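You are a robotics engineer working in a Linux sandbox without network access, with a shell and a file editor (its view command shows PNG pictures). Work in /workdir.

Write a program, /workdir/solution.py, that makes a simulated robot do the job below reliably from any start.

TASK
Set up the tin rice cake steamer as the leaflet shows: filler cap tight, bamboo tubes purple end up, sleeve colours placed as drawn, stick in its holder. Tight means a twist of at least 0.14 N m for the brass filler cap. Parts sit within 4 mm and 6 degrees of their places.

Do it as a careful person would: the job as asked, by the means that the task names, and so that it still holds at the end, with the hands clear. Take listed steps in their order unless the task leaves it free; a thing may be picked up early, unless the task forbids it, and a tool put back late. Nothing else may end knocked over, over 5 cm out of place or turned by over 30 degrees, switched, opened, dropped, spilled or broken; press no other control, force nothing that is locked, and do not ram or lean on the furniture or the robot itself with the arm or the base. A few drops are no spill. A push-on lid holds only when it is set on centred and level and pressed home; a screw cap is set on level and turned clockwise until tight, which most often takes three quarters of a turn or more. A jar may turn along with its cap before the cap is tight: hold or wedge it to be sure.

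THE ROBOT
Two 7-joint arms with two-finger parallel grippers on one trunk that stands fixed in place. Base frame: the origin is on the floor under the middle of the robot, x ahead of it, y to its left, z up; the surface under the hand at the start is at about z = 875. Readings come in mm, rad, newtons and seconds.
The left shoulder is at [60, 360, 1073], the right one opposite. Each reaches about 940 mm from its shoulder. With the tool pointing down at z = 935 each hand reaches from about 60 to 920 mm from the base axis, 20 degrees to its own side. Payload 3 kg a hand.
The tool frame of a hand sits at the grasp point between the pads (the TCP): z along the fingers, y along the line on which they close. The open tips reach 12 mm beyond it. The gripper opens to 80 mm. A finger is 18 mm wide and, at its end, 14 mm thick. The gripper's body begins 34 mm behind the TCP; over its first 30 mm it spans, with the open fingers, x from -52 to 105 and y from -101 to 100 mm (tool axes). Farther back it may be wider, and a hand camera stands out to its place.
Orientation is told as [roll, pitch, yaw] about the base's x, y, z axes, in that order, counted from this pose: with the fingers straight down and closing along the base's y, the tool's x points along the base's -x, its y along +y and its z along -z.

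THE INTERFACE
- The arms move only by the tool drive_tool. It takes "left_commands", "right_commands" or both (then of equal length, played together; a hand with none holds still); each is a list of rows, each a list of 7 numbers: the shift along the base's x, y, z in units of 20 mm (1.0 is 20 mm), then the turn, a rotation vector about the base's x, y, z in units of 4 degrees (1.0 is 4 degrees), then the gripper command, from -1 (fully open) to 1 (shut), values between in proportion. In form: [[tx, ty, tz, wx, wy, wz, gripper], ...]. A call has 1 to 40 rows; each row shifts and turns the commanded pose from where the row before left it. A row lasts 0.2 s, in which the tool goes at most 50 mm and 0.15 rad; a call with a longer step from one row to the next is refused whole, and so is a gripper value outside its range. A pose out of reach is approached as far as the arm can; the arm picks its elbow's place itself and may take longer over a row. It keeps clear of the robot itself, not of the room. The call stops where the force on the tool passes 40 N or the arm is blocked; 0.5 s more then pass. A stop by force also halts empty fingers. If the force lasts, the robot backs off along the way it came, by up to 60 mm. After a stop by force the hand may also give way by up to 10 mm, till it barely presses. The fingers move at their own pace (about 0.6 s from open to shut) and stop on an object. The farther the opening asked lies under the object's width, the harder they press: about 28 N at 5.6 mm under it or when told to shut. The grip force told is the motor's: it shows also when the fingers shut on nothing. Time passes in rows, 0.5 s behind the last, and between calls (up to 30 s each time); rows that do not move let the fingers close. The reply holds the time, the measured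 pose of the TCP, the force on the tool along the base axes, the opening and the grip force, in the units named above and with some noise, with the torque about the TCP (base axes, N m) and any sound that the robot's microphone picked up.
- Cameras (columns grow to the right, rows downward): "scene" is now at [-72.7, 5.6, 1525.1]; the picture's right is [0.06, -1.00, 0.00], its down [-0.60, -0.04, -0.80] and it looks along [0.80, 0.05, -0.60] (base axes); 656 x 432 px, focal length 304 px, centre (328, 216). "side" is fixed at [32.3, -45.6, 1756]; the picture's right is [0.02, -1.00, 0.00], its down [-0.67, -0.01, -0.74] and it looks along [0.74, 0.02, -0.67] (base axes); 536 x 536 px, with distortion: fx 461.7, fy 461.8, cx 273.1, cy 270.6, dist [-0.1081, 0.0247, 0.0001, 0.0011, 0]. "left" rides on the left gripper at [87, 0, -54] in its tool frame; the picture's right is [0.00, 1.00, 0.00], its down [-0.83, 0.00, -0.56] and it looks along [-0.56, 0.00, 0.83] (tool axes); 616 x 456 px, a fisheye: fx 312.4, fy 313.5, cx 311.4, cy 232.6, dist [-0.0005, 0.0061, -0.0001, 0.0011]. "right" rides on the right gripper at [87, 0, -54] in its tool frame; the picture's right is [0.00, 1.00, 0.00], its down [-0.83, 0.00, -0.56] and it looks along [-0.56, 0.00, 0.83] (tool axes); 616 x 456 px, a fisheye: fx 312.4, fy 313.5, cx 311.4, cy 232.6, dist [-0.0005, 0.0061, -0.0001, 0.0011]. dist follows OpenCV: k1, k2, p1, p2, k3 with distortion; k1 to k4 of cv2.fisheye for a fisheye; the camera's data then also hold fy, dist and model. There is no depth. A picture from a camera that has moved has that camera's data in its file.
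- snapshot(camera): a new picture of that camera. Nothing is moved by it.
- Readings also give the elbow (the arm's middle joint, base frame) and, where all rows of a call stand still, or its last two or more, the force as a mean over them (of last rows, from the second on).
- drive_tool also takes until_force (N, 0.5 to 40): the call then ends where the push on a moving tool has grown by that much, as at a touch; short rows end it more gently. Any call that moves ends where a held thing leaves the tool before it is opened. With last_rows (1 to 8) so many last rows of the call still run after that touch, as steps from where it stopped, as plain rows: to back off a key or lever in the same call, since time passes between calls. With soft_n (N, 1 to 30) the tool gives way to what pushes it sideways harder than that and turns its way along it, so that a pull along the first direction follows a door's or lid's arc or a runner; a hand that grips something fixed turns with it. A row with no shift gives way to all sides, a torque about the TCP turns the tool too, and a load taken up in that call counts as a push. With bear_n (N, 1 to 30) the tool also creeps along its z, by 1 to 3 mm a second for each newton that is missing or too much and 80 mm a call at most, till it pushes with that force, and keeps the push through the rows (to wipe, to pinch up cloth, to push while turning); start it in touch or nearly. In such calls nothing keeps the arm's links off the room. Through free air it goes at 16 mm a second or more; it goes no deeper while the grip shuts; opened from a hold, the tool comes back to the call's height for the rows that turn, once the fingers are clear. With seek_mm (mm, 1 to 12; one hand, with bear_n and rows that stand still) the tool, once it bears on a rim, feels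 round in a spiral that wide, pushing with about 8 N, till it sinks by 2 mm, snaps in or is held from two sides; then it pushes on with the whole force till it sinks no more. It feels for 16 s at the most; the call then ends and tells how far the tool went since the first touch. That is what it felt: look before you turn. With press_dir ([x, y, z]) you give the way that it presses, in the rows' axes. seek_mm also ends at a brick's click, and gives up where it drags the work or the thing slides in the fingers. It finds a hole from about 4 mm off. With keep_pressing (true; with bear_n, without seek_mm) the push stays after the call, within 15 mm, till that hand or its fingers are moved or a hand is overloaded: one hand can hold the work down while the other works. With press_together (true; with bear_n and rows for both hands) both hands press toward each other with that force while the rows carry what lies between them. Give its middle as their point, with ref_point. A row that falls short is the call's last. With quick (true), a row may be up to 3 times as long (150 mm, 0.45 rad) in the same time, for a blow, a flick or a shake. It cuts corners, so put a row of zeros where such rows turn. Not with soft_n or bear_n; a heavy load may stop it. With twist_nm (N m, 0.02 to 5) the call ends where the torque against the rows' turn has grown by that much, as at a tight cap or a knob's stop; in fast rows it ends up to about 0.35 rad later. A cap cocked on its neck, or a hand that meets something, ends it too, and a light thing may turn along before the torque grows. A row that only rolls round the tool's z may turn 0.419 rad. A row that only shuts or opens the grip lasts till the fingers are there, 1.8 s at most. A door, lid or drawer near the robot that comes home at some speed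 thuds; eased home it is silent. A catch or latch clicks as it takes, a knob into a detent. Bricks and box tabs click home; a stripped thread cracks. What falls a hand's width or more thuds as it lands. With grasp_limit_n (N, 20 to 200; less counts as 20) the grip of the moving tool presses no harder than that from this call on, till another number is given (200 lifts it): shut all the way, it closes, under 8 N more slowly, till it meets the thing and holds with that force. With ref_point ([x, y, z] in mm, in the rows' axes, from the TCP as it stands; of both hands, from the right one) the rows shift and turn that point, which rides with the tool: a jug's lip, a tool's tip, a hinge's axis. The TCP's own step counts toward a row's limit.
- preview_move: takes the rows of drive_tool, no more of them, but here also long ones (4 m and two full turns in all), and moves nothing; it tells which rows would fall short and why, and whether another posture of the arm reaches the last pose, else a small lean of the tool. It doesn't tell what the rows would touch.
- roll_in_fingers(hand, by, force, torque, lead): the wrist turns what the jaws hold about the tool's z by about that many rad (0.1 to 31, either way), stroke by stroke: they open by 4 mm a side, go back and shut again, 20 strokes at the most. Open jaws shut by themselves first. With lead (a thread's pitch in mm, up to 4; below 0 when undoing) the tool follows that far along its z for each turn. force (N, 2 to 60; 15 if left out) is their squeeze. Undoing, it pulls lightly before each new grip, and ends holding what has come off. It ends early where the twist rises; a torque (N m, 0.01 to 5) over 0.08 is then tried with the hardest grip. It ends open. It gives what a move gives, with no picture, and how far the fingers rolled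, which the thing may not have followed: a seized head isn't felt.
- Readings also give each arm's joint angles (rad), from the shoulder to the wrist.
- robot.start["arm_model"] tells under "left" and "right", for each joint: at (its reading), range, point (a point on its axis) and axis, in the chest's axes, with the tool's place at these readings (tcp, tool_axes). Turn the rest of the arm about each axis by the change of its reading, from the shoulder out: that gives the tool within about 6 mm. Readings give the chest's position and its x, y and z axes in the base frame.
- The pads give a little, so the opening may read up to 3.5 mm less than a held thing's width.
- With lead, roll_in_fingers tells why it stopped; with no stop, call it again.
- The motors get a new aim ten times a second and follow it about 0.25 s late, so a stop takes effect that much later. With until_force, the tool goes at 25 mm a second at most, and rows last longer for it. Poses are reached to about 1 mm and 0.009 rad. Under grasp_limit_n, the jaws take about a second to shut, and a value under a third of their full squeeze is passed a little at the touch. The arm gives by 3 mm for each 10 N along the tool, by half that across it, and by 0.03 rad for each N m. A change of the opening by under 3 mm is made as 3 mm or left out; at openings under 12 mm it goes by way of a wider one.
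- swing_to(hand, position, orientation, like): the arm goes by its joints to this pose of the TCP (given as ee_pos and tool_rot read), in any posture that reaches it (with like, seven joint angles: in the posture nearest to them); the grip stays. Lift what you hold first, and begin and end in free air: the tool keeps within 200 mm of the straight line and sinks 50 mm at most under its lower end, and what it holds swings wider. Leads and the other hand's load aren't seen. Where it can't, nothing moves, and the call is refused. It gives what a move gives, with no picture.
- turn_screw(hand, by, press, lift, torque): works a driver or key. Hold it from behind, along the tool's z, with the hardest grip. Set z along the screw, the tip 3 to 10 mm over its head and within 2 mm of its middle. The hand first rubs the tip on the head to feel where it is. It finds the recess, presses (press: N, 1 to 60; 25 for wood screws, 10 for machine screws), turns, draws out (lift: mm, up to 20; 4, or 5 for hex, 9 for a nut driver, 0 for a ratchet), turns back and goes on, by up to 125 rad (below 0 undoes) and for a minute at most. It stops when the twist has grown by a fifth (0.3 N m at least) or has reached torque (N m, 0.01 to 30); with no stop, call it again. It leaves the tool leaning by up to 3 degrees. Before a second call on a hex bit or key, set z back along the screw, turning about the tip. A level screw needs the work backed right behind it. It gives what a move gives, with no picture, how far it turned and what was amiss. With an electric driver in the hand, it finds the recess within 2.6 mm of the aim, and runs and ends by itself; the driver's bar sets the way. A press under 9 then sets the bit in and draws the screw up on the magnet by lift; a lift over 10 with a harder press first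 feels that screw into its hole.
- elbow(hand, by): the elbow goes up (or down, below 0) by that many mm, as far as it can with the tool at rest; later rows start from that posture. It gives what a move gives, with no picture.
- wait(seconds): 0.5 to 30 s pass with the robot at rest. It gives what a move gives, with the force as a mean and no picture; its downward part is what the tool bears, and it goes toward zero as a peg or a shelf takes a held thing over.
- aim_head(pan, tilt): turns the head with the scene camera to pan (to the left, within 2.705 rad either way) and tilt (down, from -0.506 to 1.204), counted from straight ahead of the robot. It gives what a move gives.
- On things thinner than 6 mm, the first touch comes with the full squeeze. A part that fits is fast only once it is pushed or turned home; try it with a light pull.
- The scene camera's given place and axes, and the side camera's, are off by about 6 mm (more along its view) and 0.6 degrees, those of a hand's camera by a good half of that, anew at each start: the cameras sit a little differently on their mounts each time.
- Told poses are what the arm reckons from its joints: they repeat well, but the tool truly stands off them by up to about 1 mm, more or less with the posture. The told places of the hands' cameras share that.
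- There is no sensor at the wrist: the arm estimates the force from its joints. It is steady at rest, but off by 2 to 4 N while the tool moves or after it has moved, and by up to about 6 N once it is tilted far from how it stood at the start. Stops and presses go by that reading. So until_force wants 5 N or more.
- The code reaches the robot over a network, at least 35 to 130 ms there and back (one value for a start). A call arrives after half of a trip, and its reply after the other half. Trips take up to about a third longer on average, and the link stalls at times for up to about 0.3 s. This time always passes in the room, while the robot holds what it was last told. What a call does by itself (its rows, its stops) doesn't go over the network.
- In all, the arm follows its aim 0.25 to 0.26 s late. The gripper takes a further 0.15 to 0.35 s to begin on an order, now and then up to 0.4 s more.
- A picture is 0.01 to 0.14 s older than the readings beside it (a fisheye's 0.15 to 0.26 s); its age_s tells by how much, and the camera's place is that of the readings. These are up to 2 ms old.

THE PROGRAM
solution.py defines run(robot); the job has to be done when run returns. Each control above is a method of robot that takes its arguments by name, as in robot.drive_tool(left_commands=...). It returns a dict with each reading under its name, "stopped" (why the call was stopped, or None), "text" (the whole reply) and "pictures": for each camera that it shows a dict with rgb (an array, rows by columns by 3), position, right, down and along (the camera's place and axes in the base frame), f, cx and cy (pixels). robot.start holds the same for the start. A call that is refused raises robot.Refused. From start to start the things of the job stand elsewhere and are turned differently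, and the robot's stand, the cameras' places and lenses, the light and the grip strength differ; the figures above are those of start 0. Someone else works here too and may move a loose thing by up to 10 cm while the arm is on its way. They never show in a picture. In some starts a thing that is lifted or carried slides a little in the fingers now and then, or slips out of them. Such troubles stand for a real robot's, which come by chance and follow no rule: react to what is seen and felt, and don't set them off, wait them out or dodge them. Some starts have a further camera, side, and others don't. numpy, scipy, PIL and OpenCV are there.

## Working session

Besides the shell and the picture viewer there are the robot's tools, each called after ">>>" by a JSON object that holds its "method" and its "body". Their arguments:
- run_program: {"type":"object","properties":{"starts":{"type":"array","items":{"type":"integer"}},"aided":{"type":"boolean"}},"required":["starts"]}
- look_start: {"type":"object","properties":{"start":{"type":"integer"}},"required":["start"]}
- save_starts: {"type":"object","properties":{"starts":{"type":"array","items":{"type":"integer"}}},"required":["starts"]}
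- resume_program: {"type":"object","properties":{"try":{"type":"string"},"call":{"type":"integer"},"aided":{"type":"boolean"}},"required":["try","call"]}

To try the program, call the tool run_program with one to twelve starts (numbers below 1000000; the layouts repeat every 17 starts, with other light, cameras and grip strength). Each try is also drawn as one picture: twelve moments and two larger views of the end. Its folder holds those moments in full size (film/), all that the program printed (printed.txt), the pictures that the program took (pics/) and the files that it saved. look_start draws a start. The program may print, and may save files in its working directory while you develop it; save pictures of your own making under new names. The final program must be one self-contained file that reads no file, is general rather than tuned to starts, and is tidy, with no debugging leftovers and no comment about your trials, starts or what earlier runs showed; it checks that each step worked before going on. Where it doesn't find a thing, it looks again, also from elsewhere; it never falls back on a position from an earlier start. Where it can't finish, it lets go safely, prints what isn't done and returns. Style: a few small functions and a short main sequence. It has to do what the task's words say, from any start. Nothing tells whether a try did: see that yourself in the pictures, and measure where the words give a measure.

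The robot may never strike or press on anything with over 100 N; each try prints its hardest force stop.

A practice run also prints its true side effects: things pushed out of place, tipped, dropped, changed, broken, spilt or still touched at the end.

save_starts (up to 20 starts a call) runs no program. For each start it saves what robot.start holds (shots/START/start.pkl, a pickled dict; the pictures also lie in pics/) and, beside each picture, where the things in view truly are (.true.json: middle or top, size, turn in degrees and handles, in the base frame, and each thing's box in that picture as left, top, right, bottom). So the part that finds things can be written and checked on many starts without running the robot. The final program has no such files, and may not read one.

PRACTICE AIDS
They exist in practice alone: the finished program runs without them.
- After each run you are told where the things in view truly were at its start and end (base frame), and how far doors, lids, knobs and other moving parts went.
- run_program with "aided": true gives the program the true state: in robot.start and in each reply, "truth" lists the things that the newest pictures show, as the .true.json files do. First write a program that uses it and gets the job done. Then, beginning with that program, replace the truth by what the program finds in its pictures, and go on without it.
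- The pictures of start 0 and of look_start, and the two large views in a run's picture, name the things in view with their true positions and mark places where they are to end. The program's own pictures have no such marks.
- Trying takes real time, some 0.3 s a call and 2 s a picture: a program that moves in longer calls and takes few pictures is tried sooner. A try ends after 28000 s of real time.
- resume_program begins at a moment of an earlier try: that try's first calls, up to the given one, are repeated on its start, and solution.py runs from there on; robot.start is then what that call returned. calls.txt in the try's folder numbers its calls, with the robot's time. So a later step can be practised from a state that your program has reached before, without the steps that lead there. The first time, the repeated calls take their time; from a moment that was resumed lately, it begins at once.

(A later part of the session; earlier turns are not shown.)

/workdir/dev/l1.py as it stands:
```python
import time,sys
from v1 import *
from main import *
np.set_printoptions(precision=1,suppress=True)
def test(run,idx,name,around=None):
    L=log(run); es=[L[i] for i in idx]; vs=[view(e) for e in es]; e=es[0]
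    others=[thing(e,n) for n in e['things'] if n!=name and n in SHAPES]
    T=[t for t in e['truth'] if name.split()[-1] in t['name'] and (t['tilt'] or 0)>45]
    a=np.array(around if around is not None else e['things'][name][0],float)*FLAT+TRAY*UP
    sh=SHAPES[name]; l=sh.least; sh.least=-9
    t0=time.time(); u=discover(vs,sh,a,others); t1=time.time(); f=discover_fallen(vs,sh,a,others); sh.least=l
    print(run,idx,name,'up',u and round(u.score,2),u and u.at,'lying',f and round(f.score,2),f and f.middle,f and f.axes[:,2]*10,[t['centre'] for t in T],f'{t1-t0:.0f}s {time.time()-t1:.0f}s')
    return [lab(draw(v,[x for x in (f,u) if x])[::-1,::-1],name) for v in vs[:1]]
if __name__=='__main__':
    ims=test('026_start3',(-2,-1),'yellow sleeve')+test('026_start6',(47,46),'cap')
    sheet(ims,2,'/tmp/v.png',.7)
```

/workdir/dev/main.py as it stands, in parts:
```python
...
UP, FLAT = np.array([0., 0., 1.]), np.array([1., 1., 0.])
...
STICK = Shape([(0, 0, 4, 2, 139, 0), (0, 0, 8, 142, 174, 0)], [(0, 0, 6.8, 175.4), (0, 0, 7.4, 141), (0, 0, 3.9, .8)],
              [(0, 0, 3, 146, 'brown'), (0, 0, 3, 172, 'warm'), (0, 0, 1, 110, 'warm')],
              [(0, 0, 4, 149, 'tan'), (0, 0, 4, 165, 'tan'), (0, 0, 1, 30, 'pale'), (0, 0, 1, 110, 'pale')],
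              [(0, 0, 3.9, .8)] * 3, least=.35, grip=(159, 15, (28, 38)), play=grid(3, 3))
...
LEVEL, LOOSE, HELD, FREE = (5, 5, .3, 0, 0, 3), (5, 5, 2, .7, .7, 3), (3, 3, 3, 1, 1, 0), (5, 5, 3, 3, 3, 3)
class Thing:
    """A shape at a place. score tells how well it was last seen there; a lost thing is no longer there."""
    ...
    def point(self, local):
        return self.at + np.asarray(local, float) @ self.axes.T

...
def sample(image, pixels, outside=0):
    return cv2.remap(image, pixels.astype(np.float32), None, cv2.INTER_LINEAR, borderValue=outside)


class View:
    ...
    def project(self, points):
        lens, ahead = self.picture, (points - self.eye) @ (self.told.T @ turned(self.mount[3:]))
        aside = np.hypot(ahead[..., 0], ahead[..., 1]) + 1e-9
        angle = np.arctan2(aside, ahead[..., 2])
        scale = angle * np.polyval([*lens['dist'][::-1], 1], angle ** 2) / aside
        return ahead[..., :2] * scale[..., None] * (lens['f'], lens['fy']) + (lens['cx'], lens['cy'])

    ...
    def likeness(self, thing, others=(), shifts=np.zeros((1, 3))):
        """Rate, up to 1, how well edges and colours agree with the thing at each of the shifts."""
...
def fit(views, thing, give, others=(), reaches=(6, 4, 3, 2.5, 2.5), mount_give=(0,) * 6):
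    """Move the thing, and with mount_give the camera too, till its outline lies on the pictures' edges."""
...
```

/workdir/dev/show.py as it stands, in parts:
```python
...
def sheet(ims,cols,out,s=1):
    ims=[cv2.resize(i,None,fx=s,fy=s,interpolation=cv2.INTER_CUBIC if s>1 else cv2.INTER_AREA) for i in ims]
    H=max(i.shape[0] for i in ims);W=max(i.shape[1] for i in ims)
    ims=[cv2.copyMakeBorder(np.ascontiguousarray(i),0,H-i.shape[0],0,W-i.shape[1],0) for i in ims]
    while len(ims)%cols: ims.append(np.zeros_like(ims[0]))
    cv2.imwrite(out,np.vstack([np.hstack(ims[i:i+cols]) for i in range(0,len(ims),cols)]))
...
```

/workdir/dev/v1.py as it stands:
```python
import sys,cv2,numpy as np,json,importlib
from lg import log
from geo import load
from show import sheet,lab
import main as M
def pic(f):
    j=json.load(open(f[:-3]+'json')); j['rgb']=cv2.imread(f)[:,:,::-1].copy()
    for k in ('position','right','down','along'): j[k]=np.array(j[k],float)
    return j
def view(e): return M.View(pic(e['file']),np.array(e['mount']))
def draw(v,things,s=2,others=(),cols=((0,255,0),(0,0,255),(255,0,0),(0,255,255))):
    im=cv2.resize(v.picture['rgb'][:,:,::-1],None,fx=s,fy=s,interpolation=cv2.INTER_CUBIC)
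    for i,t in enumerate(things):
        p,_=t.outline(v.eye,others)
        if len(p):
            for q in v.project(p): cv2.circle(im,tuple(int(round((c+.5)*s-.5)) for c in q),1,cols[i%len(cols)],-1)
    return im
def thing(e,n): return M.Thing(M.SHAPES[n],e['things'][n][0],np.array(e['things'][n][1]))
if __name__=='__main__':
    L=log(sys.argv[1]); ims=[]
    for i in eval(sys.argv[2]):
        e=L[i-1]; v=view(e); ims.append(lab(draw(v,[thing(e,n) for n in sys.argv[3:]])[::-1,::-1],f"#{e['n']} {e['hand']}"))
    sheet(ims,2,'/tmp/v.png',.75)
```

```bash
cd /workdir; sed -n 661,1000p dev/main.py
```

```text
    def read_leaflet(self):
        """Read from the view from above which sleeve goes on which tube."""
        view = self.look_at(self.left, self.things['leaflet'].at, 0, 170, lean=20)
        if not self.sight([view], 'leaflet', 20, (5, 5, 5, 3, 3, 3)):
            raise Mishap('cannot make out the drawing')
        colours = []
        for at in SOCKETS:
            ring = view.project(self.things['leaflet'].point((*SCALE * at, 0) + polar(7.4, np.arange(0, 360, 10))))
            hue = cv2.cvtColor(sample(view.rgb, ring[None]).mean(1, keepdims=True), cv2.COLOR_RGB2HSV)[0, 0, 0]
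            colours.append(min(SLEEVES, key=lambda colour: abs(wrapped(hue - np.mean(COLOURS[colour], 0)[0]))))
        if len(set(colours)) < len(SOCKETS):
            raise Mishap('cannot make out the colours')
        self.seats.update({colour + ' sleeve': (tube, (0, 0, 24)) for colour, tube in zip(colours, TUBES)})

    def refresh(self):
        """Check that the loose parts are where they were, and search for those that are not."""
        loose = {name: self.things[name] for name in PARTS if name not in self.fitted}
        view = self.look_at(self.right, np.mean([thing.at for thing in loose.values()], 0) * FLAT + TRAY * UP, 0, 400)
        for name, thing in loose.items():
            thing.lost = thing.lost or not self.sight([view], name, 8, LEVEL)
            self.things[name] = thing
        for name, thing in loose.items():
            if thing.lost:
                self.search(self.left if thing.at[1] > self.spare[1] + 60 else self.right, [name], thing.at)

    def measure_boiler(self):
        views = [self.look_at(self.left, self.things['boiler'].at + 100 * UP, heading, 270) for heading in (30, -70)]
        if not self.sight(views, 'boiler', 14, LEVEL, self.things['boiler'].standing(COUNTER)):
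            self.search(self.left, ['boiler'], self.things['boiler'].at)
            raise Mishap('the boiler has moved')

    def follow_lid(self):
        """Let the boiler and all that is fitted to it go with the lid."""
        self.things['boiler'] = Thing(BOILER, self.things['lid'].at, self.things['lid'].axes).standing(COUNTER)
        for name in ('lid', 'pipe', 'holder', *self.fitted):
            self.things[name] = self.seat(name)

    def inspect(self):
        """Give views of the steamer from two sides, and see where it stands now."""
        views = [self.look_at(self.left, self.things['boiler'].at + 130 * UP, heading, 290, lean=12) for heading in (20, -25)]
        if self.fitted:
            self.follow_lid()
            steamer = joined(self.things['lid'], [self.things[name] for name in self.fitted[1:]])
            if not self.sight(views, 'lid', 12, LEVEL, steamer, doubt=.6):
                self.search(self.left, ['lid'], steamer.at, steamer.at[2])
            self.follow_lid()
        return views

    def in_place(self, name):
        """Look whether a part sits in its place."""
        if not self.sight(self.inspect(), name, 10, LOOSE, self.seat(name), doubt=.6):
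            return False
        thing, seat = self.things[name], self.seat(name)
        off, askew = thing.at - seat.at, abs(wrapped(thing.heading - seat.heading)) * thing.shape.keyed
        return norm(off[:2]) < (8 if name == 'stick' else 5) and abs(off[2]) < 3 and max(thing.tilt, askew) < 6

    # -- handling things

    def grips(self, hand, thing, aslant=False):
        """List the poses in which the hand may take a thing, the better first. Taken aslant, it can be tipped upright."""
        height, width, leans = thing.shape.grip
        at = thing.point(height * UP)
        if thing.shape is LID:
            return [(thing.point((*SOCKETS[2], height)), (wrapped(thing.heading + side), lean)) for lean in leans for side in (-90, 90)]
        if thing.lying:
            at, way = at + UP * max(0, 16.5 - width / 2), bearing(thing.axes[:, 2])
            attitudes = [(way, -48)] if aslant else [(way + back, lean) for lean in (0, 15, -15, -30, -45) for back in (0, 180)]
            return [(at, (hand.unwound(at, heading), lean)) for heading, lean in attitudes if hand.allows(at, (heading, lean))]
        return [(at, (heading, lean)) for lean in leans for heading in hand.headings(at)]

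    def check_load(self, hand, view):
        """See how the load sits in the fingers, and make sure that it has not slid too far out of them."""
        thing = hand.load
        thing.at, thing.axes = refind_held(view, thing, hand.at, hand.axes[:, 1])
        hand.carry(thing)
        if thing.local(hand.at)[2] > thing.shape.grip[0] + 8:
            raise Mishap('it has slid too far in the fingers')

    def pick(self, hand, name, aslant=False):
        """Take a part after a close look at it, lift it and see how it sits."""
        thing = self.things[name]
        width = thing.shape.grip[1]
        at, attitude = self.choose(hand, self.grips(hand, thing, aslant), 60, self.others(name), width + 14)
        hand.open(width + 14)
        self.travel(hand, at + 55 * UP, attitude)
        if not self.sight([hand.look()], name, 14, LOOSE):
            thing.lost = True
            raise Mishap('it is no longer there')
        at = self.things[name].point(thing.local(at))
        turn = turn_between(thing.axes, self.things[name].axes)[2] * (thing.shape.keyed or thing.lying)
        thing = self.things[name]
        hand.move(at + 35 * UP, (attitude[0] + turn, attitude[1]))
        if hand.move(at, step=8, until_force=8) and hand.at[2] > at[2] + 6:
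            raise Mishap('the fingers met something')
        hand.grip(width)
        hand.carry(thing)
        hand.origin = thing.at, hand.attitude
        hand.move(hand.at + 45 * UP, step=15)
        self.check_load(hand, hand.look())

    def release(self, hand):
        hand.open(hand.load.shape.grip[1] + 12)
        hand.move(hand.at + 60 * UP, step=15, rest=1)

    def put_down(self, hand, at, attitude):
        for nudge in NUDGES:
            self.travel(hand, at + nudge + 38 * UP, attitude)
            hand.move(at + nudge - 18 * UP, step=3, until_force=6)
            if hand.at[2] < at[2] + 14:
                return self.release(hand)
        raise Mishap('it came down on something')

    def set_aside(self, hand, name):
        """Stand the load on a free spot where the lid lay, which both hands reach."""
        others, best = self.others(name), self.spare + (-25, 15, 0)
        spot = max(best + grid(30, 15), key=lambda at: min(60, *(thing.distance(at[None]) for thing in others)) - .01 * norm(at - best))
        self.put_down(hand, *self.choose(hand, hand.stances(spot), 50, others, SHAPES[name].grip[1] + 12))
        self.things[name] = self.things[name].standing(TRAY)

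    def rate_aslant(self, name, thing):
        """Rate how well a lying part can be taken aslant by the hand that is nearer to where the lid lay."""
        hand, opening = self.nearer(self.spare), thing.shape.grip[1] + 14
        return max((hand.merit(*grip, 60, self.others(name), opening) for grip in self.grips(hand, thing, aslant=True)), default=-50)

    def lay_aside(self, name):
        """Carry a lying part to where the lid lay, and lay it so that there is room to take it aslant."""
        hand, shape, others, options = self.nearer(self.things[name].point(UP * SHAPES[name].grip[0])), SHAPES[name], self.others(name), []
        self.pick(hand, name)
        toward = bearing(self.nearer(self.spare).shoulder - self.spare)
        for offset, turn in product(grid(30, 15) * (.5, 1, 0), range(-180, 180, 15)):
            thing = laid(shape, self.spare + offset, toward + turn)
            heading = hand.unwound(thing.at, hand.attitude[0] + toward + turn - bearing(hand.load.axes[:, 2]))
            pose = hand.placing(thing.at, (heading, hand.attitude[1]))
            if hand.allows(*pose) and hand.room(*pose, others) > 2:
                options.append((self.rate_aslant(name, thing) - .02 * (norm(offset) + abs(turn)), pose))
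        options = [pose for _, pose in sorted(options, key=lambda option: -option[0])]
        self.put_down(hand, *self.choose(hand, options, 50, others, shape.grip[1] + 12))
        thing = self.things[name]
        found = self.examine(laid(shape, thing.middle * FLAT + TRAY * UP, bearing(thing.axes[:, 2])), others)
        if not found:
            thing.lost = True
            raise Mishap('it has rolled away')
        self.things[name] = found

    def take_fallen(self, name):
        """Take a fallen part so that it can be tipped upright, and give the hand that holds it."""
        for _ in range(4):
            if norm(self.things[name].middle - self.spare) < 70 and self.rate_aslant(name, self.things[name]) > 2:
                self.pick(self.nearer(self.spare), name, aslant=True)
                return self.nearer(self.spare)
            self.lay_aside(name)
        raise Mishap('there is no room to stand it up')

    def fetch(self, name):
        """Bring a part into the hand that is to put it in, and give that hand."""
        hand, thing = self.right if name == 'stick' else self.left, self.things[name]
        if thing.lying and name == 'stick':
            return self.take_fallen(name)
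        if thing.lying:
            self.set_aside(self.take_fallen(name), name)
        elif name not in ('lid', 'stick') and hand.span(thing.at) > max(hand.span(self.spare) + 10, self.right.span(thing.at)):
            self.pick(self.right, name)
            self.set_aside(self.right, name)
        self.pick(hand, name)
        return hand

    def insert(self, hand, name):
        """Lower the load into its place, after a look at both from the side; on a miss, try a little off."""
        base, thing = self.seats[name][0], hand.load
        depth = {'lid': 24, 'cap': 5, 'stick': 60, **dict.fromkeys(TUBES, 24)}.get(name, 126)
        stay = 38 * UP * name.endswith('sleeve')
        seat = self.seat(name)
        options = hand.stances(seat.at + stay)
        if thing.shape.keyed:
            options = [hand.upright(seat.at, hand.attitude[0] + wrapped(seat.heading - thing.heading))]
        heading = self.choose(hand, options, depth - stay[2] + 12, self.others(name, base), thing.shape.grip[1] + 12)[1][0]
        above = (depth + 12) * UP
        for nudge in NUDGES:
            aside = min((polar(50, heading + side) for side in (-90, 90)), key=lambda way: way @ (seat.at - hand.shoulder))
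            self.travel(hand, *hand.upright(seat.at + above + (polar(190, heading) if name == 'lid' else aside), heading))
            view = hand.look()
            self.check_load(hand, view)
            if thing.shape.keyed:
                heading = hand.attitude[0] + wrapped(seat.heading - thing.heading)
            elif not self.sight([view], base, 8, LEVEL if SHAPES[base] is not TUBE else LOOSE, doubt=.5):
                raise Mishap(f'the {base} is not where it was')
            seat = self.seat(name)
            mouth = seat.at + depth * self.things[base].axes[:, 2] + nudge
            hand.move(*hand.upright(mouth + 10 * UP, heading))
            goal = hand.at - (10 + depth) * UP + stay
            touched = hand.move(goal - 9 * UP * (not stay.any()), step=3, until_force=9 if name == 'lid' else 6)
            if (touched or stay.any()) and hand.at[2] < goal[2] + min(7, depth / 2):
                return self.release(hand)
            hand.move(hand.upright(mouth + 12 * UP, heading)[0], step=10)
        raise Mishap('it does not go in')

    def clear_hands(self):
        """Put back what is held, let go and lift the hands."""
        self.robot.wait(seconds=1.5)
        for hand in (self.left, self.right):
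            with tolerated('While putting it back'):
                if hand.load:
                    self.put_down(hand, *hand.placing(*hand.origin))
            if hand.load:
                hand.load.lost = True
            hand.open(max(hand.opening, min(80, hand.read('width') + 12)))
            with tolerated('While lifting the hand'):
                if hand.at[2] < 1160:
                    hand.move(hand.at + 50 * UP, step=10, until_force=15)

    # -- the steps

    def install(self, name):
        if norm((self.things[name].at - self.seat(name).at) * FLAT) > 30 or not self.in_place(name):
            if name == 'lid':
                self.measure_boiler()
            self.refresh()
            self.insert(self.fetch(name), name)
            if not self.in_place(name):
                raise Mishap('it is not in its place')
        self.fitted.append(name)
        self.follow_lid()

    def hold_boiler(self):
        """Take the boiler by the stick's holder, and give the point from which the hand came in."""
        hand, attitude = self.right, (self.things['boiler'].heading + 50, 45)
        view = self.look_at(hand, self.things['holder'].at, attitude[0], 210, lean=20)
        if not self.sight([view], 'holder', 8, LEVEL, doubt=.6):
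            raise Mishap('the holder is not where it was')
        at = self.things['holder'].at - polar(4, attitude[0]) - 14 * UP
        back = at - 80 * tool_axes(attitude)[:, 2]
        hand.open(36)
        self.travel(hand, back, attitude)
        return at, back

    def twist(self):
        """Turn on slowly and give the torque that the cap bears, as the difference that letting go makes."""
        hand = self.left
        hand.move(hand.at, hand.attitude - (14, 0), turn=2, rest=0, twist_nm=1)
        torque = hand.read('wrist_torque')[2]
        hand.open(38)
        hand.move(hand.at, rest=4)
        return torque - hand.read('wrist_torque')[2]

    def tighten(self):
        """Screw the cap down stroke by stroke while the right hand keeps the boiler from turning."""
        hand, lean, torques = self.left, 12, []
        holder, back = self.hold_boiler()
        try:
            if self.right.move(holder, step=8, until_force=10):
                raise Mishap('the fingers met the boiler')
            self.right.grip(17)
            hand.open(38)
            self.travel(hand, self.things['cap'].at + 85 * UP, (55, lean), alone=False)
            if not self.sight([hand.look()], 'lid', 8, LEVEL, doubt=.5):
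                raise Mishap('the lid is not where it was')
            at = self.seat('pipe').at + 21 * UP
            hand.move(at + 30 * UP)
            for _ in range(20):
                if hand.move(at, (55, lean), step=8, turn=8, rest=2, until_force=10 if hand.at[2] > at[2] + 10 else 25):
                    raise Mishap('the fingers met something')
                hand.grip(31)
                if torques and torques[-1] > .1 or hand.move(at - .7 * UP, (-65, lean), rest=1, twist_nm=.3):
                    torques.append(self.twist())
                    if len(torques) > 1 and min(torques[-2:]) > TIGHT:
                        break
                else:
                    hand.open(38)
            else:
                raise Mishap('it does not get tight')
        finally:
            hand.open(max(38, hand.opening))
            hand.move(hand.at + 60 * UP * (hand.at[2] < 1100), step=15, rest=1)
            self.right.open(36)
            self.right.move(back, step=15)
        self.seats['cap'] = ('pipe', (0, 0, -11))
        if not self.in_place('cap'):
            raise Mishap('it is not screwed down')

    def attempt(self, title, step, *arguments):
        """Carry out a step, beginning it anew after a mishap, and tell whether it was done."""
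        for count in range(TRIES):
            try:
                if count and self.fitted:
                    self.inspect()
                step(*arguments)
                return True
            except (Mishap, self.robot.Refused) as mishap:
                print(f'{title}: {mishap}')
                self.clear_hands()
        return False


def steps(job):
    yield 'find the parts', job.survey
    yield 'read the leaflet', job.read_leaflet
    yield 'put on the lid', job.install, 'lid'
    yield 'put on the cap', job.install, 'cap'
    yield 'tighten the cap', job.tighten
    for name in (*TUBES, *(name for name in job.seats if name.endswith('sleeve')), 'stick'):
        yield f'put in the {name}', job.install, name


def run(robot):
    job = Job(robot)
    for title, *step in steps(job):
        if not job.attempt(title, *step):
            print(f'Not done: {title}, and all that follows it.')
            break
    else:
        print('The steamer is set up.')
    for hand in (job.left, job.right):
        with tolerated('While clearing the hands'):
            job.park(hand)
```

```bash
cd /workdir; cat dev/l5.py; echo; cat dev/build; echo; cat dev/tail.py; ls runs/034_start32 | head; ls runs/034_start32/pics | tail -30
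```

```text
from l1 import *
np.set_printoptions(precision=2)
L=log('033_start3'); ims=[]
for i in (140,142):
    es=L[i:i+2]; vs=[view(e) for e in es]
    T=[t for t in es[0]['truth'] if 'stick' in t['name']][0]; print(T)
    best=[]
    bare=replace(STICK,paint=(),lit=())
    for way in range(-40,-20,1):
        th=laid(bare,np.array(T['centre'])*FLAT+UP*882,way)
        s=vs[0].likeness(th,shifts=grid(4,1)); best.append((s.max(),way,th.at+grid(4,1)[s.argmax()],th.axes))
    best.sort(key=lambda b:-b[0]); print([(round(b[0],2),b[1]) for b in best[:2]])
    th=Thing(bare,best[0][2],best[0][3]); fit(vs,th,FREE); print([v.likeness(th) for v in vs],th.middle,th.tilt,[v.likeness(Thing(STICK,th.at,th.axes)) for v in vs])
    for v in vs:
        hsv=cv2.cvtColor(v.rgb,cv2.COLOR_RGB2HSV)
        for z in (30,70,110,149,165): print(z,sample(hsv,v.project(th.point(UP*z))[None,None])[0,0],end=' ')
        print(); ims.append(lab(draw(v,[th])[::-1,::-1],str(i)))
sheet(ims,2,'/tmp/v.png',.6)

#!/bin/sh
cd /workdir; cat dev/main.py dev/tail.py > solution.py; dev/py -c "import solution" && wc -l dev/main.py



# ---- dev logging
import sys, time, json, pickle, traceback
np.set_printoptions(precision=1, suppress=True, linewidth=200)
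_D = dict(truth=[], n=0, job=None, looks=[])
_HALF = {'lid': 17, 'cap': 16, 'tube': 75, 'sleeve': 35, 'stick': 87.5}
def _kind(shape):
    for n, s in SHAPES.items():
        if s is shape: return n.split()[-1]
    return 'rim'
def _err(thing):
    k = _kind(thing.shape); T = [t for t in _D['truth'] if k in t['name']]
    if not T or k not in (*_HALF, 'boiler'): return ''
    mid = thing.point(UP * _HALF.get(k, 60)); t = min(T, key=lambda t: norm(mid - t['centre']))
    return f"ERR {mid - t['centre']} tt {t['tilt']}" + (f" dyaw {wrapped(thing.heading - (t['yaw'] or 0) - 90):.1f}" if thing.shape.keyed else '')
_look = Hand.look
def look(self):
    r = self.robot.snapshot(camera=self.side); _D['truth'] = r.get('truth', []); _D['n'] += 1
    v = View(r['pictures'][self.side], self.mount); v.n = _D['n']
    _D['looks'].append(dict(n=v.n, hand=self.side, cam=list(map(float, v.picture['position'])), mount=self.mount.tolist(), tcp=self.at.tolist(), att=self.attitude.tolist(), caller=[f.name for f in traceback.extract_stack()[-5:-1]],
        things={n: (t.at.tolist(), t.axes.tolist()) for n, t in _D['job'].things.items()}, truth=[{k: t.get(k) for k in ('name', 'centre', 'yaw', 'tilt', 'foot_top_z')} for t in _D['truth']]))
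    json.dump(_D['looks'], open('log.json', 'w'))
    return v
Hand.look = look
_detect = detect
def detect(views, poses, radius, give, others=(), doubt=1):
    shape = poses[0].shape; least = shape.least * doubt; t0 = time.process_time(); around = poses[0].at
    thing = _detect(views, poses, radius, give, others, -9)
    score = thing.score if thing else 0
    print(f"   SEE {_kind(shape)} #{views[0].n} {_D['job'] and [h.side for h in (_D['job'].left, _D['job'].right) if h.mount is views[0].mount][0]} r{radius} {score:.2f}{'' if score >= least else ' LOW'} by {sys._getframe(2).f_code.co_name}", thing and f"{thing.at} d{thing.at - around if radius < 30 else ''} tilt {thing.tilt:.1f} {_err(thing)}", f'{time.process_time() - t0:.1f}s')
    return thing if score >= least else None
_move = Hand.move
def move(self, to, attitude=None, **k):
    try: return _move(self, to, attitude, **k)
    finally:
        st = self.reply['stopped']
        if any(w in self.reply['text'].lower() for w in ('thud', 'crack', 'click', 'sound', 'hear')): print('   SOUND', [l for l in self.reply['text'].split('\n') if any(w in l.lower() for w in ('thud', 'crack', 'click', 'sound', 'hear'))])
        if st or 'out of reach' in self.reply['text'] or norm(self.read('ee_pos') - to) > 1.6:
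            print('   STOP' if st else '   SHORT', self.side, sys._getframe(1).f_code.co_name, self.read('ee_pos'), 'to', np.array(to), self.attitude, 'F', self.read('ft_force'), 'w', self.read('width'), (st or '')[:45], '' if st else self.reply[self.side + '_joint angles'])
Hand.move = move
def reaches(self, high, low, attitude):
    rows = self.plan(high, np.array(attitude, float), 80, 15) + [[*(low - high) / 20, 0, 0, 0]]
    text = self.robot.preview_move(**self.commands(rows))['text']
    if 'fall short' in text: print('   PREVIEW', self.side, low, np.array(attitude), text[text.index('('):][:110])
    return 'fall short' not in text
Hand.reaches = reaches
_relax = Hand.relax
def relax(self):
    j = self.reply[self.side + '_joint angles']; _relax(self)
    if abs(j - self.posture)[[0, 2]].sum() > 1.2: print('   POSTURE', self.side, j[:3], self.reply[self.side + '_joint angles'][:3], self.at, self.attitude)
Hand.relax = relax
def _wrap(name, after):
    f = getattr(Job, name)
    def g(self, *a, **k):
        try: r = f(self, *a, **k)
        except Mishap as m: print(f'  MISHAP {name}: {m}'); raise
        after(self, r, *a); return r
    setattr(Job, name, g)
_wrap('check_load', lambda j, r, h, v: print(f"   LOAD {_kind(h.load.shape)} #{v.n} {h.side} {v.likeness(h.load)[0]:.2f} tcp in thing {h.load.local(h.at) @ turned(UP * (h.attitude[0] - h.load.heading))} tilt {h.load.tilt:.1f} w {h.read('width')}", _err(h.load)))
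_wrap('choose', lambda j, r, h, o, rise, things, op: print('   CHOOSE', h.side, r[0], np.array(r[1]), f'room {h.room(*r, things, op):.1f} stretch {h.stretch(r[0] + rise * UP, r[1]):.0f}'))
_wrap('calibrate', lambda j, r, h: print('   MOUNT', h.side, h.mount * [1, 1, 1, 10, 10, 10], j.things['lid'].at, _err(j.things['lid'])))
_wrap('twist', lambda j, r: print(f'   TORQUE {r:.2f}', j.left.attitude))
_wrap('read_leaflet', lambda j, r: print('   COLOURS', [(n, s[0]) for n, s in j.seats.items() if 'sleeve' in n]))
_attempt = Job.attempt
def attempt(self, title, *a):
    _D['job'] = self; print('STEP', title, max(h.reply['clock'] for h in (self.left, self.right)), f'cpu {time.process_time():.0f}'); return _attempt(self, title, *a)
Job.attempt = attempt
_run = run
def run(robot):
    out = sys.stdout; sys.stdout = open('out.txt', 'w', buffering=1)
    try: _run(robot)
    except Exception: traceback.print_exc(file=sys.stdout)
    sys.stdout = out; lines = [l.strip() for l in open('out.txt')]
    print([l[:70] for l in lines if l[:4] in ('put ', 'tigh', 'find', 'read', 'Not ', 'The ', 'Whil')][-6:], lines[-1][:100])
calls.txt
film
film.png
log.json
out.txt
pics
printed.txt
solution.py
951_right.json
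951_right.png
954_right.json
954_right.png
957_right.json
957_right.png
961_left.json
961_left.png
964_left.json
964_left.png
968_right.json
968_right.png
971_right.json
971_right.png
975_right.json
975_right.png
978_right.json
978_right.png
981_right.json
981_right.png
984_right.json
984_right.png
987_right.json
987_right.png
990_right.json
990_right.png
994_right.json
994_right.png
997_right.json
997_right.png
```

```bash
cd /workdir; cat dev/sum; cat dev/ex; grep -n "LOOK\|SEE\|stick" runs/034_start32/out.txt | tail -90 | cut -c1-200
```

```text
#!/bin/sh
# dev/sum RUN : mishaps per start
for d in /workdir/runs/$1_*; do echo "== $(basename $d) lidtries $(sed -n '/STEP put on the lid/,/STEP put on the cap/p' $d/out.txt | grep -c 'STOP left insert') inserts $(grep -c 'LOAD' $d/out.txt) torque $(grep TORQUE $d/out.txt | awk '{printf "%s ", $2}')"; grep -v "^ \|^STEP" $d/out.txt | cut -c1-110 | uniq -c | head -${2:-8}; done
#!/bin/sh
# dev/ex run_start pattern nlines
sed -n "/$2/,\$p" /workdir/runs/$1/out.txt | grep -v "by refresh\|by inspect\|POSTURE\|SHORT .* travel\|  MISHAP" | head -${3:-30} | cut -c1-${4:-170}
219:   SEE stick #95 right r14 0.42 by pick [ 751.2 -361.   889.4] d[-17.4   1.6  -0.3] tilt 2.5 ERR [-8.   0.9  7.8] tt 2 0.3s
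222:put in the stick: it has slid too far in the fingers
225:   SEE rim #97 left r12 0.65 by inspect [665.5 194.3 973. ] d[ 0.2 -0.2 -0. ] tilt 0.0  0.5s
226:   SEE stick #100 right r300 0.24 LOW by search [ 701.8 -390.2  881.1] d tilt 0.2 ERR [ 67.  -41.   79.6] tt 87 2.0s
227:   SEE stick #100 right r200 0.54 by search [ 721.1 -366.2  885.3] d tilt 87.5 ERR [0.7 1.3 0.2] tt 87 55.2s
228:   SEE stick #102 right r14 0.63 by search [ 721.1 -366.1  887.4] d[0.  0.1 2.1] tilt 87.8 ERR [0.6 1.1 1.7] tt 87 0.1s
230:   SEE stick #104 right r14 0.17 LOW by pick [ 721.  -366.4  887.1] d[-0.1 -0.3 -0.2] tilt 88.0 ERR [0.4 0.9 1.2] tt 87 0.3s
231:put in the stick: it is no longer there
232:   SEE rim #105 left r12 0.64 by inspect [665.4 194.4 973. ] d[-0.1  0.1 -0. ] tilt 0.0  0.5s
233:   SEE stick #108 right r300 0.23 LOW by search [ 688.8 -391.1  881.2] d tilt 0.5 ERR [ 54.1 -42.8  79.7] tt 87 2.0s
234:   SEE stick #108 right r200 0.57 by search [ 721.3 -364.2  886.2] d tilt 87.2 ERR [0.6 2.1 1.4] tt 87 55.8s
235:   SEE stick #110 right r14 0.27 LOW by search [ 725.6 -367.1  884.4] d[ 4.4 -2.9 -1.8] tilt 87.1 ERR [ 5.2  0.2 -0.1] tt 87 0.1s
237:   SEE stick #112 left r14 0.08 LOW by search [ 721.2 -366.7  884.6] d[-0.1 -2.5 -1.6] tilt 87.0 ERR [0.7 0.2 0.2] tt 87 0.1s
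239:   SEE stick #114 right r300 0.15 LOW by search [ 687.2 -347.6  880.5] d tilt 0.1 ERR [52.   1.4 79. ] tt 87 2.1s
240:   SEE stick #114 right r200 0.28 by search [ 618.6 -163.5  886. ] d tilt 89.5 ERR [-23.1  98.3  -2.2] tt 87 57.0s
241:   SEE stick #116 right r14 0.13 LOW by search [ 617.  -163.5  885.1] d[-1.6 -0.  -1. ] tilt 90.1 ERR [-23.7  98.2  -4.1] tt 87 0.1s
242:   SEE stick #118 left r14 0.01 LOW by search [ 619.7 -167.9  884.9] d[ 1.1 -4.5 -1.1] tilt 90.7 ERR [-20.8  93.8  -5.1] tt 87 0.1s
243:   SEE stick #120 right r300 0.13 LOW by search [594.2 -32.5 880.9] d tilt 0.0 ERR [-40.9 316.5  79.4] tt 87 2.1s
244:   SEE stick #120 right r200 0.20 LOW by search [585.7  19.8 885.6] d tilt 90.4 ERR [-38.8 281.9  -3.9] tt 87 54.8s
246:   SEE stick #122 right r300 0.11 LOW by search [ 731.2 -345.8  880.8] d tilt 0.1 ERR [96.   3.2 79.3] tt 87 2.1s
247:   SEE stick #122 right r200 0.20 LOW by search [ 721.7 -224.9  885.5] d tilt 90.1 ERR [76.2 37.3 -3.5] tt 87 54.7s
248:   SEE stick #124 right r300 0.36 by search [ 607.1 -206.   881. ] d tilt 0.0 ERR [-28.  143.   79.5] tt 87 2.0s
249:   SEE stick #124 right r200 0.23 LOW by search [ 431.9 -193.9  885.6] d tilt 90.9 ERR [-115.6  155.3   -4.7] tt 87 55.3s
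252:   SEE stick #126 right r14 0.00 LOW by pick [ 614.9 -208.8  880.6] d[ 7.9 -2.8 -0.4] tilt 4.1 ERR [-24.6 135.9  78.9] tt 87 0.3s
253:put in the stick: it is no longer there
255:   SEE rim #127 left r12 0.64 by inspect [665.1 194.3 972.9] d[-0.3 -0.1 -0.1] tilt 0.0  0.5s
256:   SEE stick #130 right r300 0.10 LOW by search [ 395.7 -128.9  880.9] d tilt 0.1 ERR [-239.1  220.1   79.4] tt 87 2.0s
257:   SEE stick #130 right r200 0.54 by search [ 721.7 -368.5  887. ] d tilt 88.7 ERR [ 1.3 -0.4 -0.1] tt 87 56.9s
258:   SEE stick #132 right r14 0.23 LOW by search [ 735.7 -369.3  886. ] d[14.  -0.8 -1. ] tilt 87.9 ERR [15.2 -1.9  0.3] tt 87 0.1s
260:   SEE stick #134 left r14 0.28 LOW by search [ 721.1 -366.3  885.2] d[-0.5  2.2 -1.7] tilt 87.0 ERR [0.6 0.5 0.8] tt 87 0.1s
261:   SEE stick #136 right r300 0.22 LOW by search [ 659.2 -398.8  881.1] d tilt 0.1 ERR [ 24.1 -49.6  79.6] tt 87 2.0s
262:   SEE stick #136 right r200 0.28 LOW by search [ 688.  -220.1  885.8] d tilt 90.1 ERR [44.8 41.8 -3.3] tt 87 57.4s
263:   SEE stick #138 right r300 0.24 LOW by search [482.2 149.8 881. ] d tilt 0.0 ERR [-152.8  498.8   79.5] tt 87 2.2s
264:   SEE stick #138 right r200 0.31 by search [ 602.1 -340.4  885.7] d tilt 89.8 ERR [-32.4  96.1  -3. ] tt 87 57.6s
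265:   SEE stick #140 right r14 0.10 LOW by search [ 601.3 -344.5  885.1] d[-0.8 -4.1 -0.5] tilt 91.8 ERR [-32.5  91.9  -6.7] tt 87 0.1s
267:   SEE stick #142 left r14 0.01 LOW by search [ 610.9 -351.4  886.5] d[  8.9 -11.    0.8] tilt 89.6 ERR [-22.3  85.1  -1.9] tt 87 0.1s
268:   SEE stick #144 right r300 0.13 LOW by search [ 679.1 -364.5  880.9] d tilt 0.3 ERR [ 44.  -16.   79.4] tt 87 2.1s
269:   SEE stick #144 right r200 0.30 by search [ 710.4 -221.6  886.2] d tilt 88.6 ERR [75.1 39.9 -0.7] tt 87 55.0s
270:   SEE stick #146 right r14 0.05 LOW by search [ 725.7 -213.9  881.6] d[15.3  7.7 -4.6] tilt 91.0 ERR [93.4 47.7 -8.8] tt 87 0.1s
271:   SEE stick #148 left r14 0.00 LOW by search [ 720.9 -209.8  884.2] d[10.5 11.8 -2. ] tilt 89.6 ERR [87.7 51.7 -4.1] tt 87 0.1s
273:   SEE stick #150 right r300 0.06 LOW by search [384.3 -97.9 880.9] d tilt 0.1 ERR [-250.7  251.    79.4] tt 87 2.0s
274:   SEE stick #150 right r200 0.14 LOW by search [ 715.  -128.2  886.2] d tilt 89.6 ERR [ 88.8 307.9  -2.2] tt 87 55.6s
275:put in the stick: cannot find the stick
276:   SEE rim #152 left r12 0.65 by inspect [665.4 194.3 973. ] d[ 0.3 -0.  -0. ] tilt 0.0  0.5s
277:   SEE stick #155 right r300 0.14 LOW by search [ 472.8 -527.4  881.3] d tilt 0.3 ERR [-162.6 -178.6   79.8] tt 87 2.1s
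278:   SEE stick #155 right r200 0.47 by search [ 721.2 -369.1  886.5] d tilt 88.4 ERR [ 0.9 -0.5 -0.1] tt 87 57.5s
279:   SEE stick #157 right r14 0.09 LOW by search [ 734.1 -368.8  884.8] d[13.   0.3 -1.7] tilt 87.5 ERR [13.6 -1.5 -0.3] tt 87 0.1s
280:   SEE stick #159 left r14 0.17 LOW by search [ 713.3 -364.7  886.2] d[-7.9  4.4 -0.3] tilt 87.4 ERR [-7.3  2.1  1.2] tt 87 0.1s
281:   SEE stick #161 right r300 0.22 LOW by search [ 659.4 -399.3  881.1] d tilt 0.3 ERR [ 24.4 -49.8  79.6] tt 87 2.0s
282:   SEE stick #161 right r200 0.26 LOW by search [ 689.3 -220.2  885.5] d tilt 90.2 ERR [45.9 41.7 -3.8] tt 87 56.0s
283:   SEE stick #163 right r300 0.21 LOW by search [482.1 149.6 880.9] d tilt 0.1 ERR [-152.7  498.6   79.4] tt 87 2.0s
284:   SEE stick #163 right r200 0.30 by search [ 602.  -291.9  885.8] d tilt 90.3 ERR [-33.  144.6  -3.7] tt 87 60.2s
286:   SEE stick #165 right r14 0.08 LOW by search [ 601.6 -301.   883.9] d[-0.3 -9.1 -1.8] tilt 90.7 ERR [-33.5 135.5  -6.2] tt 87 0.1s
289:   SEE stick #167 left r14 0.04 LOW by search [ 611.7 -302.9  887. ] d[  9.7 -11.    1.2] tilt 90.4 ERR [-24.5 133.6  -2.6] tt 87 0.1s
291:   SEE stick #169 right r300 0.17 LOW by search [ 503.9 -382.4  881.1] d tilt 0.0 ERR [-131.2  -33.5   79.6] tt 87 2.4s
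292:   SEE stick #169 right r200 0.20 LOW by search [791.   16.9 884.6] d tilt 89.9 ERR [156.3 278.4  -4.3] tt 87 68.9s
293:   SEE stick #171 right r300 0.06 LOW by search [ 585.6 -252.8  881.3] d tilt 0.3 ERR [-49.7  96.   79.8] tt 87 2.8s
294:   SEE stick #171 right r200 0.16 LOW by search [578.3  76.9 885.7] d tilt 91.4 ERR [-42.2 339.7  -5.5] tt 87 66.7s
295:put in the stick: cannot find the stick
296:   SEE rim #173 left r12 0.64 by inspect [665.5 194.6 973.1] d[0.1 0.3 0.1] tilt 0.0  0.6s
297:   SEE stick #176 right r300 0.15 LOW by search [ 473.4 -528.7  881.5] d tilt 0.5 ERR [-162.4 -179.9   80. ] tt 87 2.6s
298:   SEE stick #176 right r200 0.51 by search [ 717.9 -367.1  886.2] d tilt 88.3 ERR [-2.5  0.8 -0.2] tt 87 63.6s
299:   SEE stick #178 right r14 0.18 LOW by search [ 728.  -367.6  884.1] d[10.1 -0.4 -2.1] tilt 86.8 ERR [ 7.6 -0.3  0.1] tt 87 0.1s
300:   SEE stick #180 left r14 0.31 LOW by search [ 721.1 -366.3  885.4] d[ 3.1  0.8 -0.8] tilt 87.0 ERR [0.5 0.5 0.9] tt 87 0.1s
302:   SEE stick #182 right r300 0.23 LOW by search [ 657.9 -399.8  881.2] d tilt 0.1 ERR [ 22.9 -51.   79.7] tt 87 2.6s
303:   SEE stick #182 right r200 0.23 LOW by search [ 715.1 -219.8  885.3] d tilt 91.4 ERR [72.6 42.1 -5.8] tt 87 57.3s
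304:   SEE stick #184 right r300 0.21 LOW by search [481.3 144.5 881. ] d tilt 0.1 ERR [-153.8  493.6   79.5] tt 87 2.2s
305:   SEE stick #184 right r200 0.27 LOW by search [ 602.4 -330.2  885.5] d tilt 90.3 ERR [-32.1 106.3  -4. ] tt 87 59.1s
306:   SEE stick #186 right r300 0.12 LOW by search [ 502.8 -381.7  881. ] d tilt 0.0 ERR [-132.3  -32.7   79.5] tt 87 2.7s
307:   SEE stick #186 right r200 0.28 LOW by search [ 602.  -344.8  885.3] d tilt 90.7 ERR [-31.8  91.7  -4.8] tt 87 61.3s
309:   SEE stick #188 right r300 0.07 LOW by search [583.4  29.3 881. ] d tilt 0.0 ERR [-51.5 378.2  79.5] tt 87 2.5s
310:   SEE stick #188 right r200 0.22 LOW by search [ 605.7 -379.9  885.4] d tilt 90.7 ERR [-30.4  56.6  -4.6] tt 87 65.6s
311:put in the stick: cannot find the stick
312:   SEE rim #190 left r12 0.65 by inspect [665.3 194.5 972.9] d[-0.1 -0.1 -0.1] tilt 0.0  0.6s
313:   SEE stick #193 right r300 0.12 LOW by search [ 394.6 -126.4  881. ] d tilt 0.0 ERR [-240.4  222.6   79.5] tt 87 2.5s
314:   SEE stick #193 right r200 0.53 by search [ 721.8 -368.8  886.7] d tilt 88.7 ERR [ 1.4 -0.5 -0.3] tt 87 60.0s
315:   SEE stick #195 right r14 0.21 LOW by search [ 726.9 -367.4  884.4] d[ 5.2  1.3 -2.3] tilt 87.0 ERR [ 6.5 -0.1  0. ] tt 87 0.1s
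316:   SEE stick #197 left r14 0.07 LOW by search [ 712.9 -364.6  887.4] d[-8.9  4.1  0.7] tilt 87.9 ERR [-7.7  2.1  1.6] tt 87 0.1s
317:   SEE stick #199 right r300 0.22 LOW by search [ 658.3 -399.5  881.2] d tilt 0.2 ERR [ 23.3 -50.3  79.7] tt 87 2.2s
318:   SEE stick #199 right r200 0.27 LOW by search [ 700.4 -222.   886. ] d tilt 89.6 ERR [48.4 41.2 -2.5] tt 87 58.7s
319:   SEE stick #201 right r300 0.21 LOW by search [482.  147.8 880.9] d tilt 0.0 ERR [-153.   496.7   79.4] tt 87 2.2s
320:   SEE stick #201 right r200 0.21 LOW by search [ 750.  -126.5  884.5] d tilt 89.1 ERR [109.  309.7  -3.1] tt 87 60.7s
321:   SEE stick #203 right r300 0.10 LOW by search [ 689.3 -380.8  880.8] d tilt 0.5 ERR [ 54.3 -31.1  79.3] tt 87 2.2s
322:   SEE stick #203 right r200 0.23 LOW by search [ 613.3 -323.4  885. ] d tilt 90.4 ERR [-26.6 113.   -4.6] tt 87 60.1s
324:   SEE stick #205 right r300 0.09 LOW by search [382.6 -99.6 881. ] d tilt 0.0 ERR [-252.5  249.5   79.5] tt 87 2.3s
325:   SEE stick #205 right r200 0.29 by search [ 606.2 -374.2  885.1] d tilt 91.7 ERR [-30.2  62.2  -6.4] tt 87 58.8s
326:   SEE stick #207 right r14 0.14 LOW by search [ 607.1 -387.9  880.6] d[  1.  -13.7  -4.5] tilt 90.5 ERR [-29.8  48.5  -9.2] tt 87 0.1s
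328:   SEE stick #209 left r14 0.05 LOW by search [ 606.7 -384.7  882.1] d[  0.6 -10.5  -3. ] tilt 91.4 ERR [-30.   51.8  -9.1] tt 87 0.1s
329:put in the stick: cannot find the stick
330:Not done: put in the stick, and all that follows it.
```

```bash
cd /workdir; cat dev/l1.py | head -40; cat > dev/l6.py <<'E'
from l1 import *
np.set_printoptions(precision=2, suppress=True)
L=log('034_start32'); ims=[]
th0=None
for n in (102,103,104,110,111,112,113,134):
    e=[x for x in L if x['n']==n][0]; v=view(e)
    if th0 is None:
        e2=[x for x in L if x['n']==104][0]; at,ax=e2['things']['stick']; th0=Thing(STICK,at,np.array(ax))
    bare=replace(STICK,paint=(),lit=())
    th=Thing(bare,th0.at,th0.axes); fit([v],th,LOOSE)
    print(n, e['hand'], 'bare',v.likeness(th),'lit',v.likeness(Thing(STICK,th.at,th.axes)),'paint',v.likeness(Thing(replace(STICK,lit=()),th.at,th.axes)))
    hsv=cv2.cvtColor(v.rgb,cv2.COLOR_RGB2HSV)
    for z in (30,70,110,149,165): print('  ',z,sample(hsv,v.project(th.point(UP*z))[None,None])[0,0],end=' ')
    print(); ims.append(lab(draw(v,[th])[::-1,::-1],str(n)))
sheet(ims,3,'/tmp/v.png',.7)
E
dev/py dev/l6.py
```

```text
import time,sys
from v1 import *
from main import *
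np.set_printoptions(precision=1,suppress=True)
def test(run,idx,name,around=None):
    L=log(run); es=[L[i] for i in idx]; vs=[view(e) for e in es]; e=es[0]
    others=[thing(e,n) for n in e['things'] if n!=name and n in SHAPES]
    T=[t for t in e['truth'] if name.split()[-1] in t['name'] and (t['tilt'] or 0)>45]
    a=np.array(around if around is not None else e['things'][name][0],float)*FLAT+TRAY*UP
    sh=SHAPES[name]; l=sh.least; sh.least=-9
    t0=time.time(); u=discover(vs,sh,a,others); t1=time.time(); f=discover_fallen(vs,sh,a,others); sh.least=l
    print(run,idx,name,'up',u and round(u.score,2),u and u.at,'lying',f and round(f.score,2),f and f.middle,f and f.axes[:,2]*10,[t['centre'] for t in T],f'{t1-t0:.0f}s {time.time()-t1:.0f}s')
    return [lab(draw(v,[x for x in (f,u) if x])[::-1,::-1],name) for v in vs[:1]]
if __name__=='__main__':
    ims=test('026_start3',(-2,-1),'yellow sleeve')+test('026_start6',(47,46),'cap')
    sheet(ims,2,'/tmp/v.png',.7)
102 right bare [0.67] lit [0.67] paint [0.67]
   30 [36.45  0.64  0.61]    70 [35.87  0.68  0.5 ]    110 [36.56  0.66  0.65]    149 [29.99  0.66  0.32]    165 [28.61  0.63  0.33] 
103 right bare [0.59] lit [0.59] paint [0.59]
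   30 [36.14  0.64  0.62]    70 [35.63  0.67  0.58]    110 [36.33  0.65  0.62]    149 [29.99  0.56  0.37]    165 [29.18  0.49  0.4 ] 
104 right bare [0.84] lit [0.17] paint [0.84]
   30 [0. 0. 0.]    70 [35.34  0.64  0.68]    110 [33.22  0.54  0.55]    149 [28.04  0.42  0.32]    165 [28.55  0.47  0.35] 
110 right bare [0.62] lit [0.21] paint [0.62]
   30 [36.51  0.66  0.56]    70 [35.13  0.68  0.5 ]    110 [36.06  0.67  0.64]    149 [30.97  0.68  0.31]    165 [30.03  0.64  0.33] 
111 right bare [0.62] lit [0.28] paint [0.62]
   30 [36.36  0.66  0.56]    70 [36.09  0.65  0.57]    110 [35.73  0.63  0.64]    149 [30.31  0.55  0.37]    165 [31.01  0.48  0.42] 
112 left bare [0.6] lit [0.12] paint [0.6]
   30 [35.68  0.58  0.53]    70 [35.95  0.62  0.69]    110 [36.75  0.65  0.74]    149 [30.48  0.7   0.24]    165 [30.41  0.59  0.27] 
113 left bare [0.54] lit [0.02] paint [0.54]
   30 [36.69  0.75  0.37]    70 [36.06  0.75  0.41]    110 [35.54  0.71  0.47]    149 [28.83  0.7   0.26]    165 [29.93  0.63  0.33] 
134 left bare [0.64] lit [0.26] paint [0.64]
   30 [36.47  0.58  0.56]    70 [35.63  0.61  0.71]    110 [36.61  0.64  0.75]    149 [30.51  0.66  0.25]    165 [30.21  0.56  0.27] 
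```

```bash
cd /workdir; dev/py dev/l5.py; cat > dev/l7.py <<'E'
from l1 import *
import glob
np.set_printoptions(precision=2, suppress=True)
# all looks in which the stick truly lies: sample colours at the true pose
for d in sorted(glob.glob('runs/0[23]*_start*')):
    r=d.split('/')[1]
    try: L=log(r)
    except Exception: continue
    n=[e for e in L if any('stick' in t['name'] and (t['tilt'] or 0)>80 for t in e['truth'])]
    if n: print(r,len(n),[e['n'] for e in n][:12],[t for t in n[0]['truth'] if 'stick' in t['name']][0])
E
dev/py dev/l7.py
```

```text
{'name': 'push stick', 'centre': [762.0, -136.0, 890.0], 'yaw': -120.0, 'tilt': 87, 'foot_top_z': [874.0, 906.0]}
[(np.float64(0.42), -31), (np.float64(0.41), -30)]
[array([0.42]), array([0.48])] [ 763.41 -136.66  891.71] 88.87696717195867 [array([0.42]), array([0.48])]
30 [37.82  0.57  0.82] 70 [36.85  0.57  0.82] 110 [35.45  0.61  0.7 ] 149 [31.28  0.72  0.21] 165 [29.99  0.75  0.24] 
30 [38.39  0.55  0.88] 70 [37.07  0.58  0.83] 110 [37.82  0.58  0.82] 149 [31.49  0.63  0.32] 165 [32.87  0.67  0.33] 
{'name': 'push stick', 'centre': [762.0, -136.0, 890.0], 'yaw': -120.0, 'tilt': 87, 'foot_top_z': [874.0, 906.0]}
[(np.float64(0.53), -32), (np.float64(0.48), -33)]
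[array([0.64]), array([0.51])] [ 763.   -135.39  890.47] 87.13208562392123 [array([0.64]), array([0.51])]
30 [38.08  0.53  0.83] 70 [35.83  0.62  0.58] 110 [37.28  0.64  0.76] 149 [32.28  0.8   0.26] 165 [31.08  0.65  0.37] 
30 [37.51  0.55  0.76] 70 [36.35  0.57  0.64] 110 [34.86  0.63  0.61] 149 [25.3   0.72  0.14] 165 [22.62  0.74  0.1 ] Traceback (most recent call last):
  File "/workdir/dev/l7.py", line 10, in <module>
    if n: print(r,len(n),[e['n'] for e in n][:12],[t for t in n[0]['truth'] if 'stick' in t['name']][0])
                          ~^^^^^
KeyError: 'n'
```

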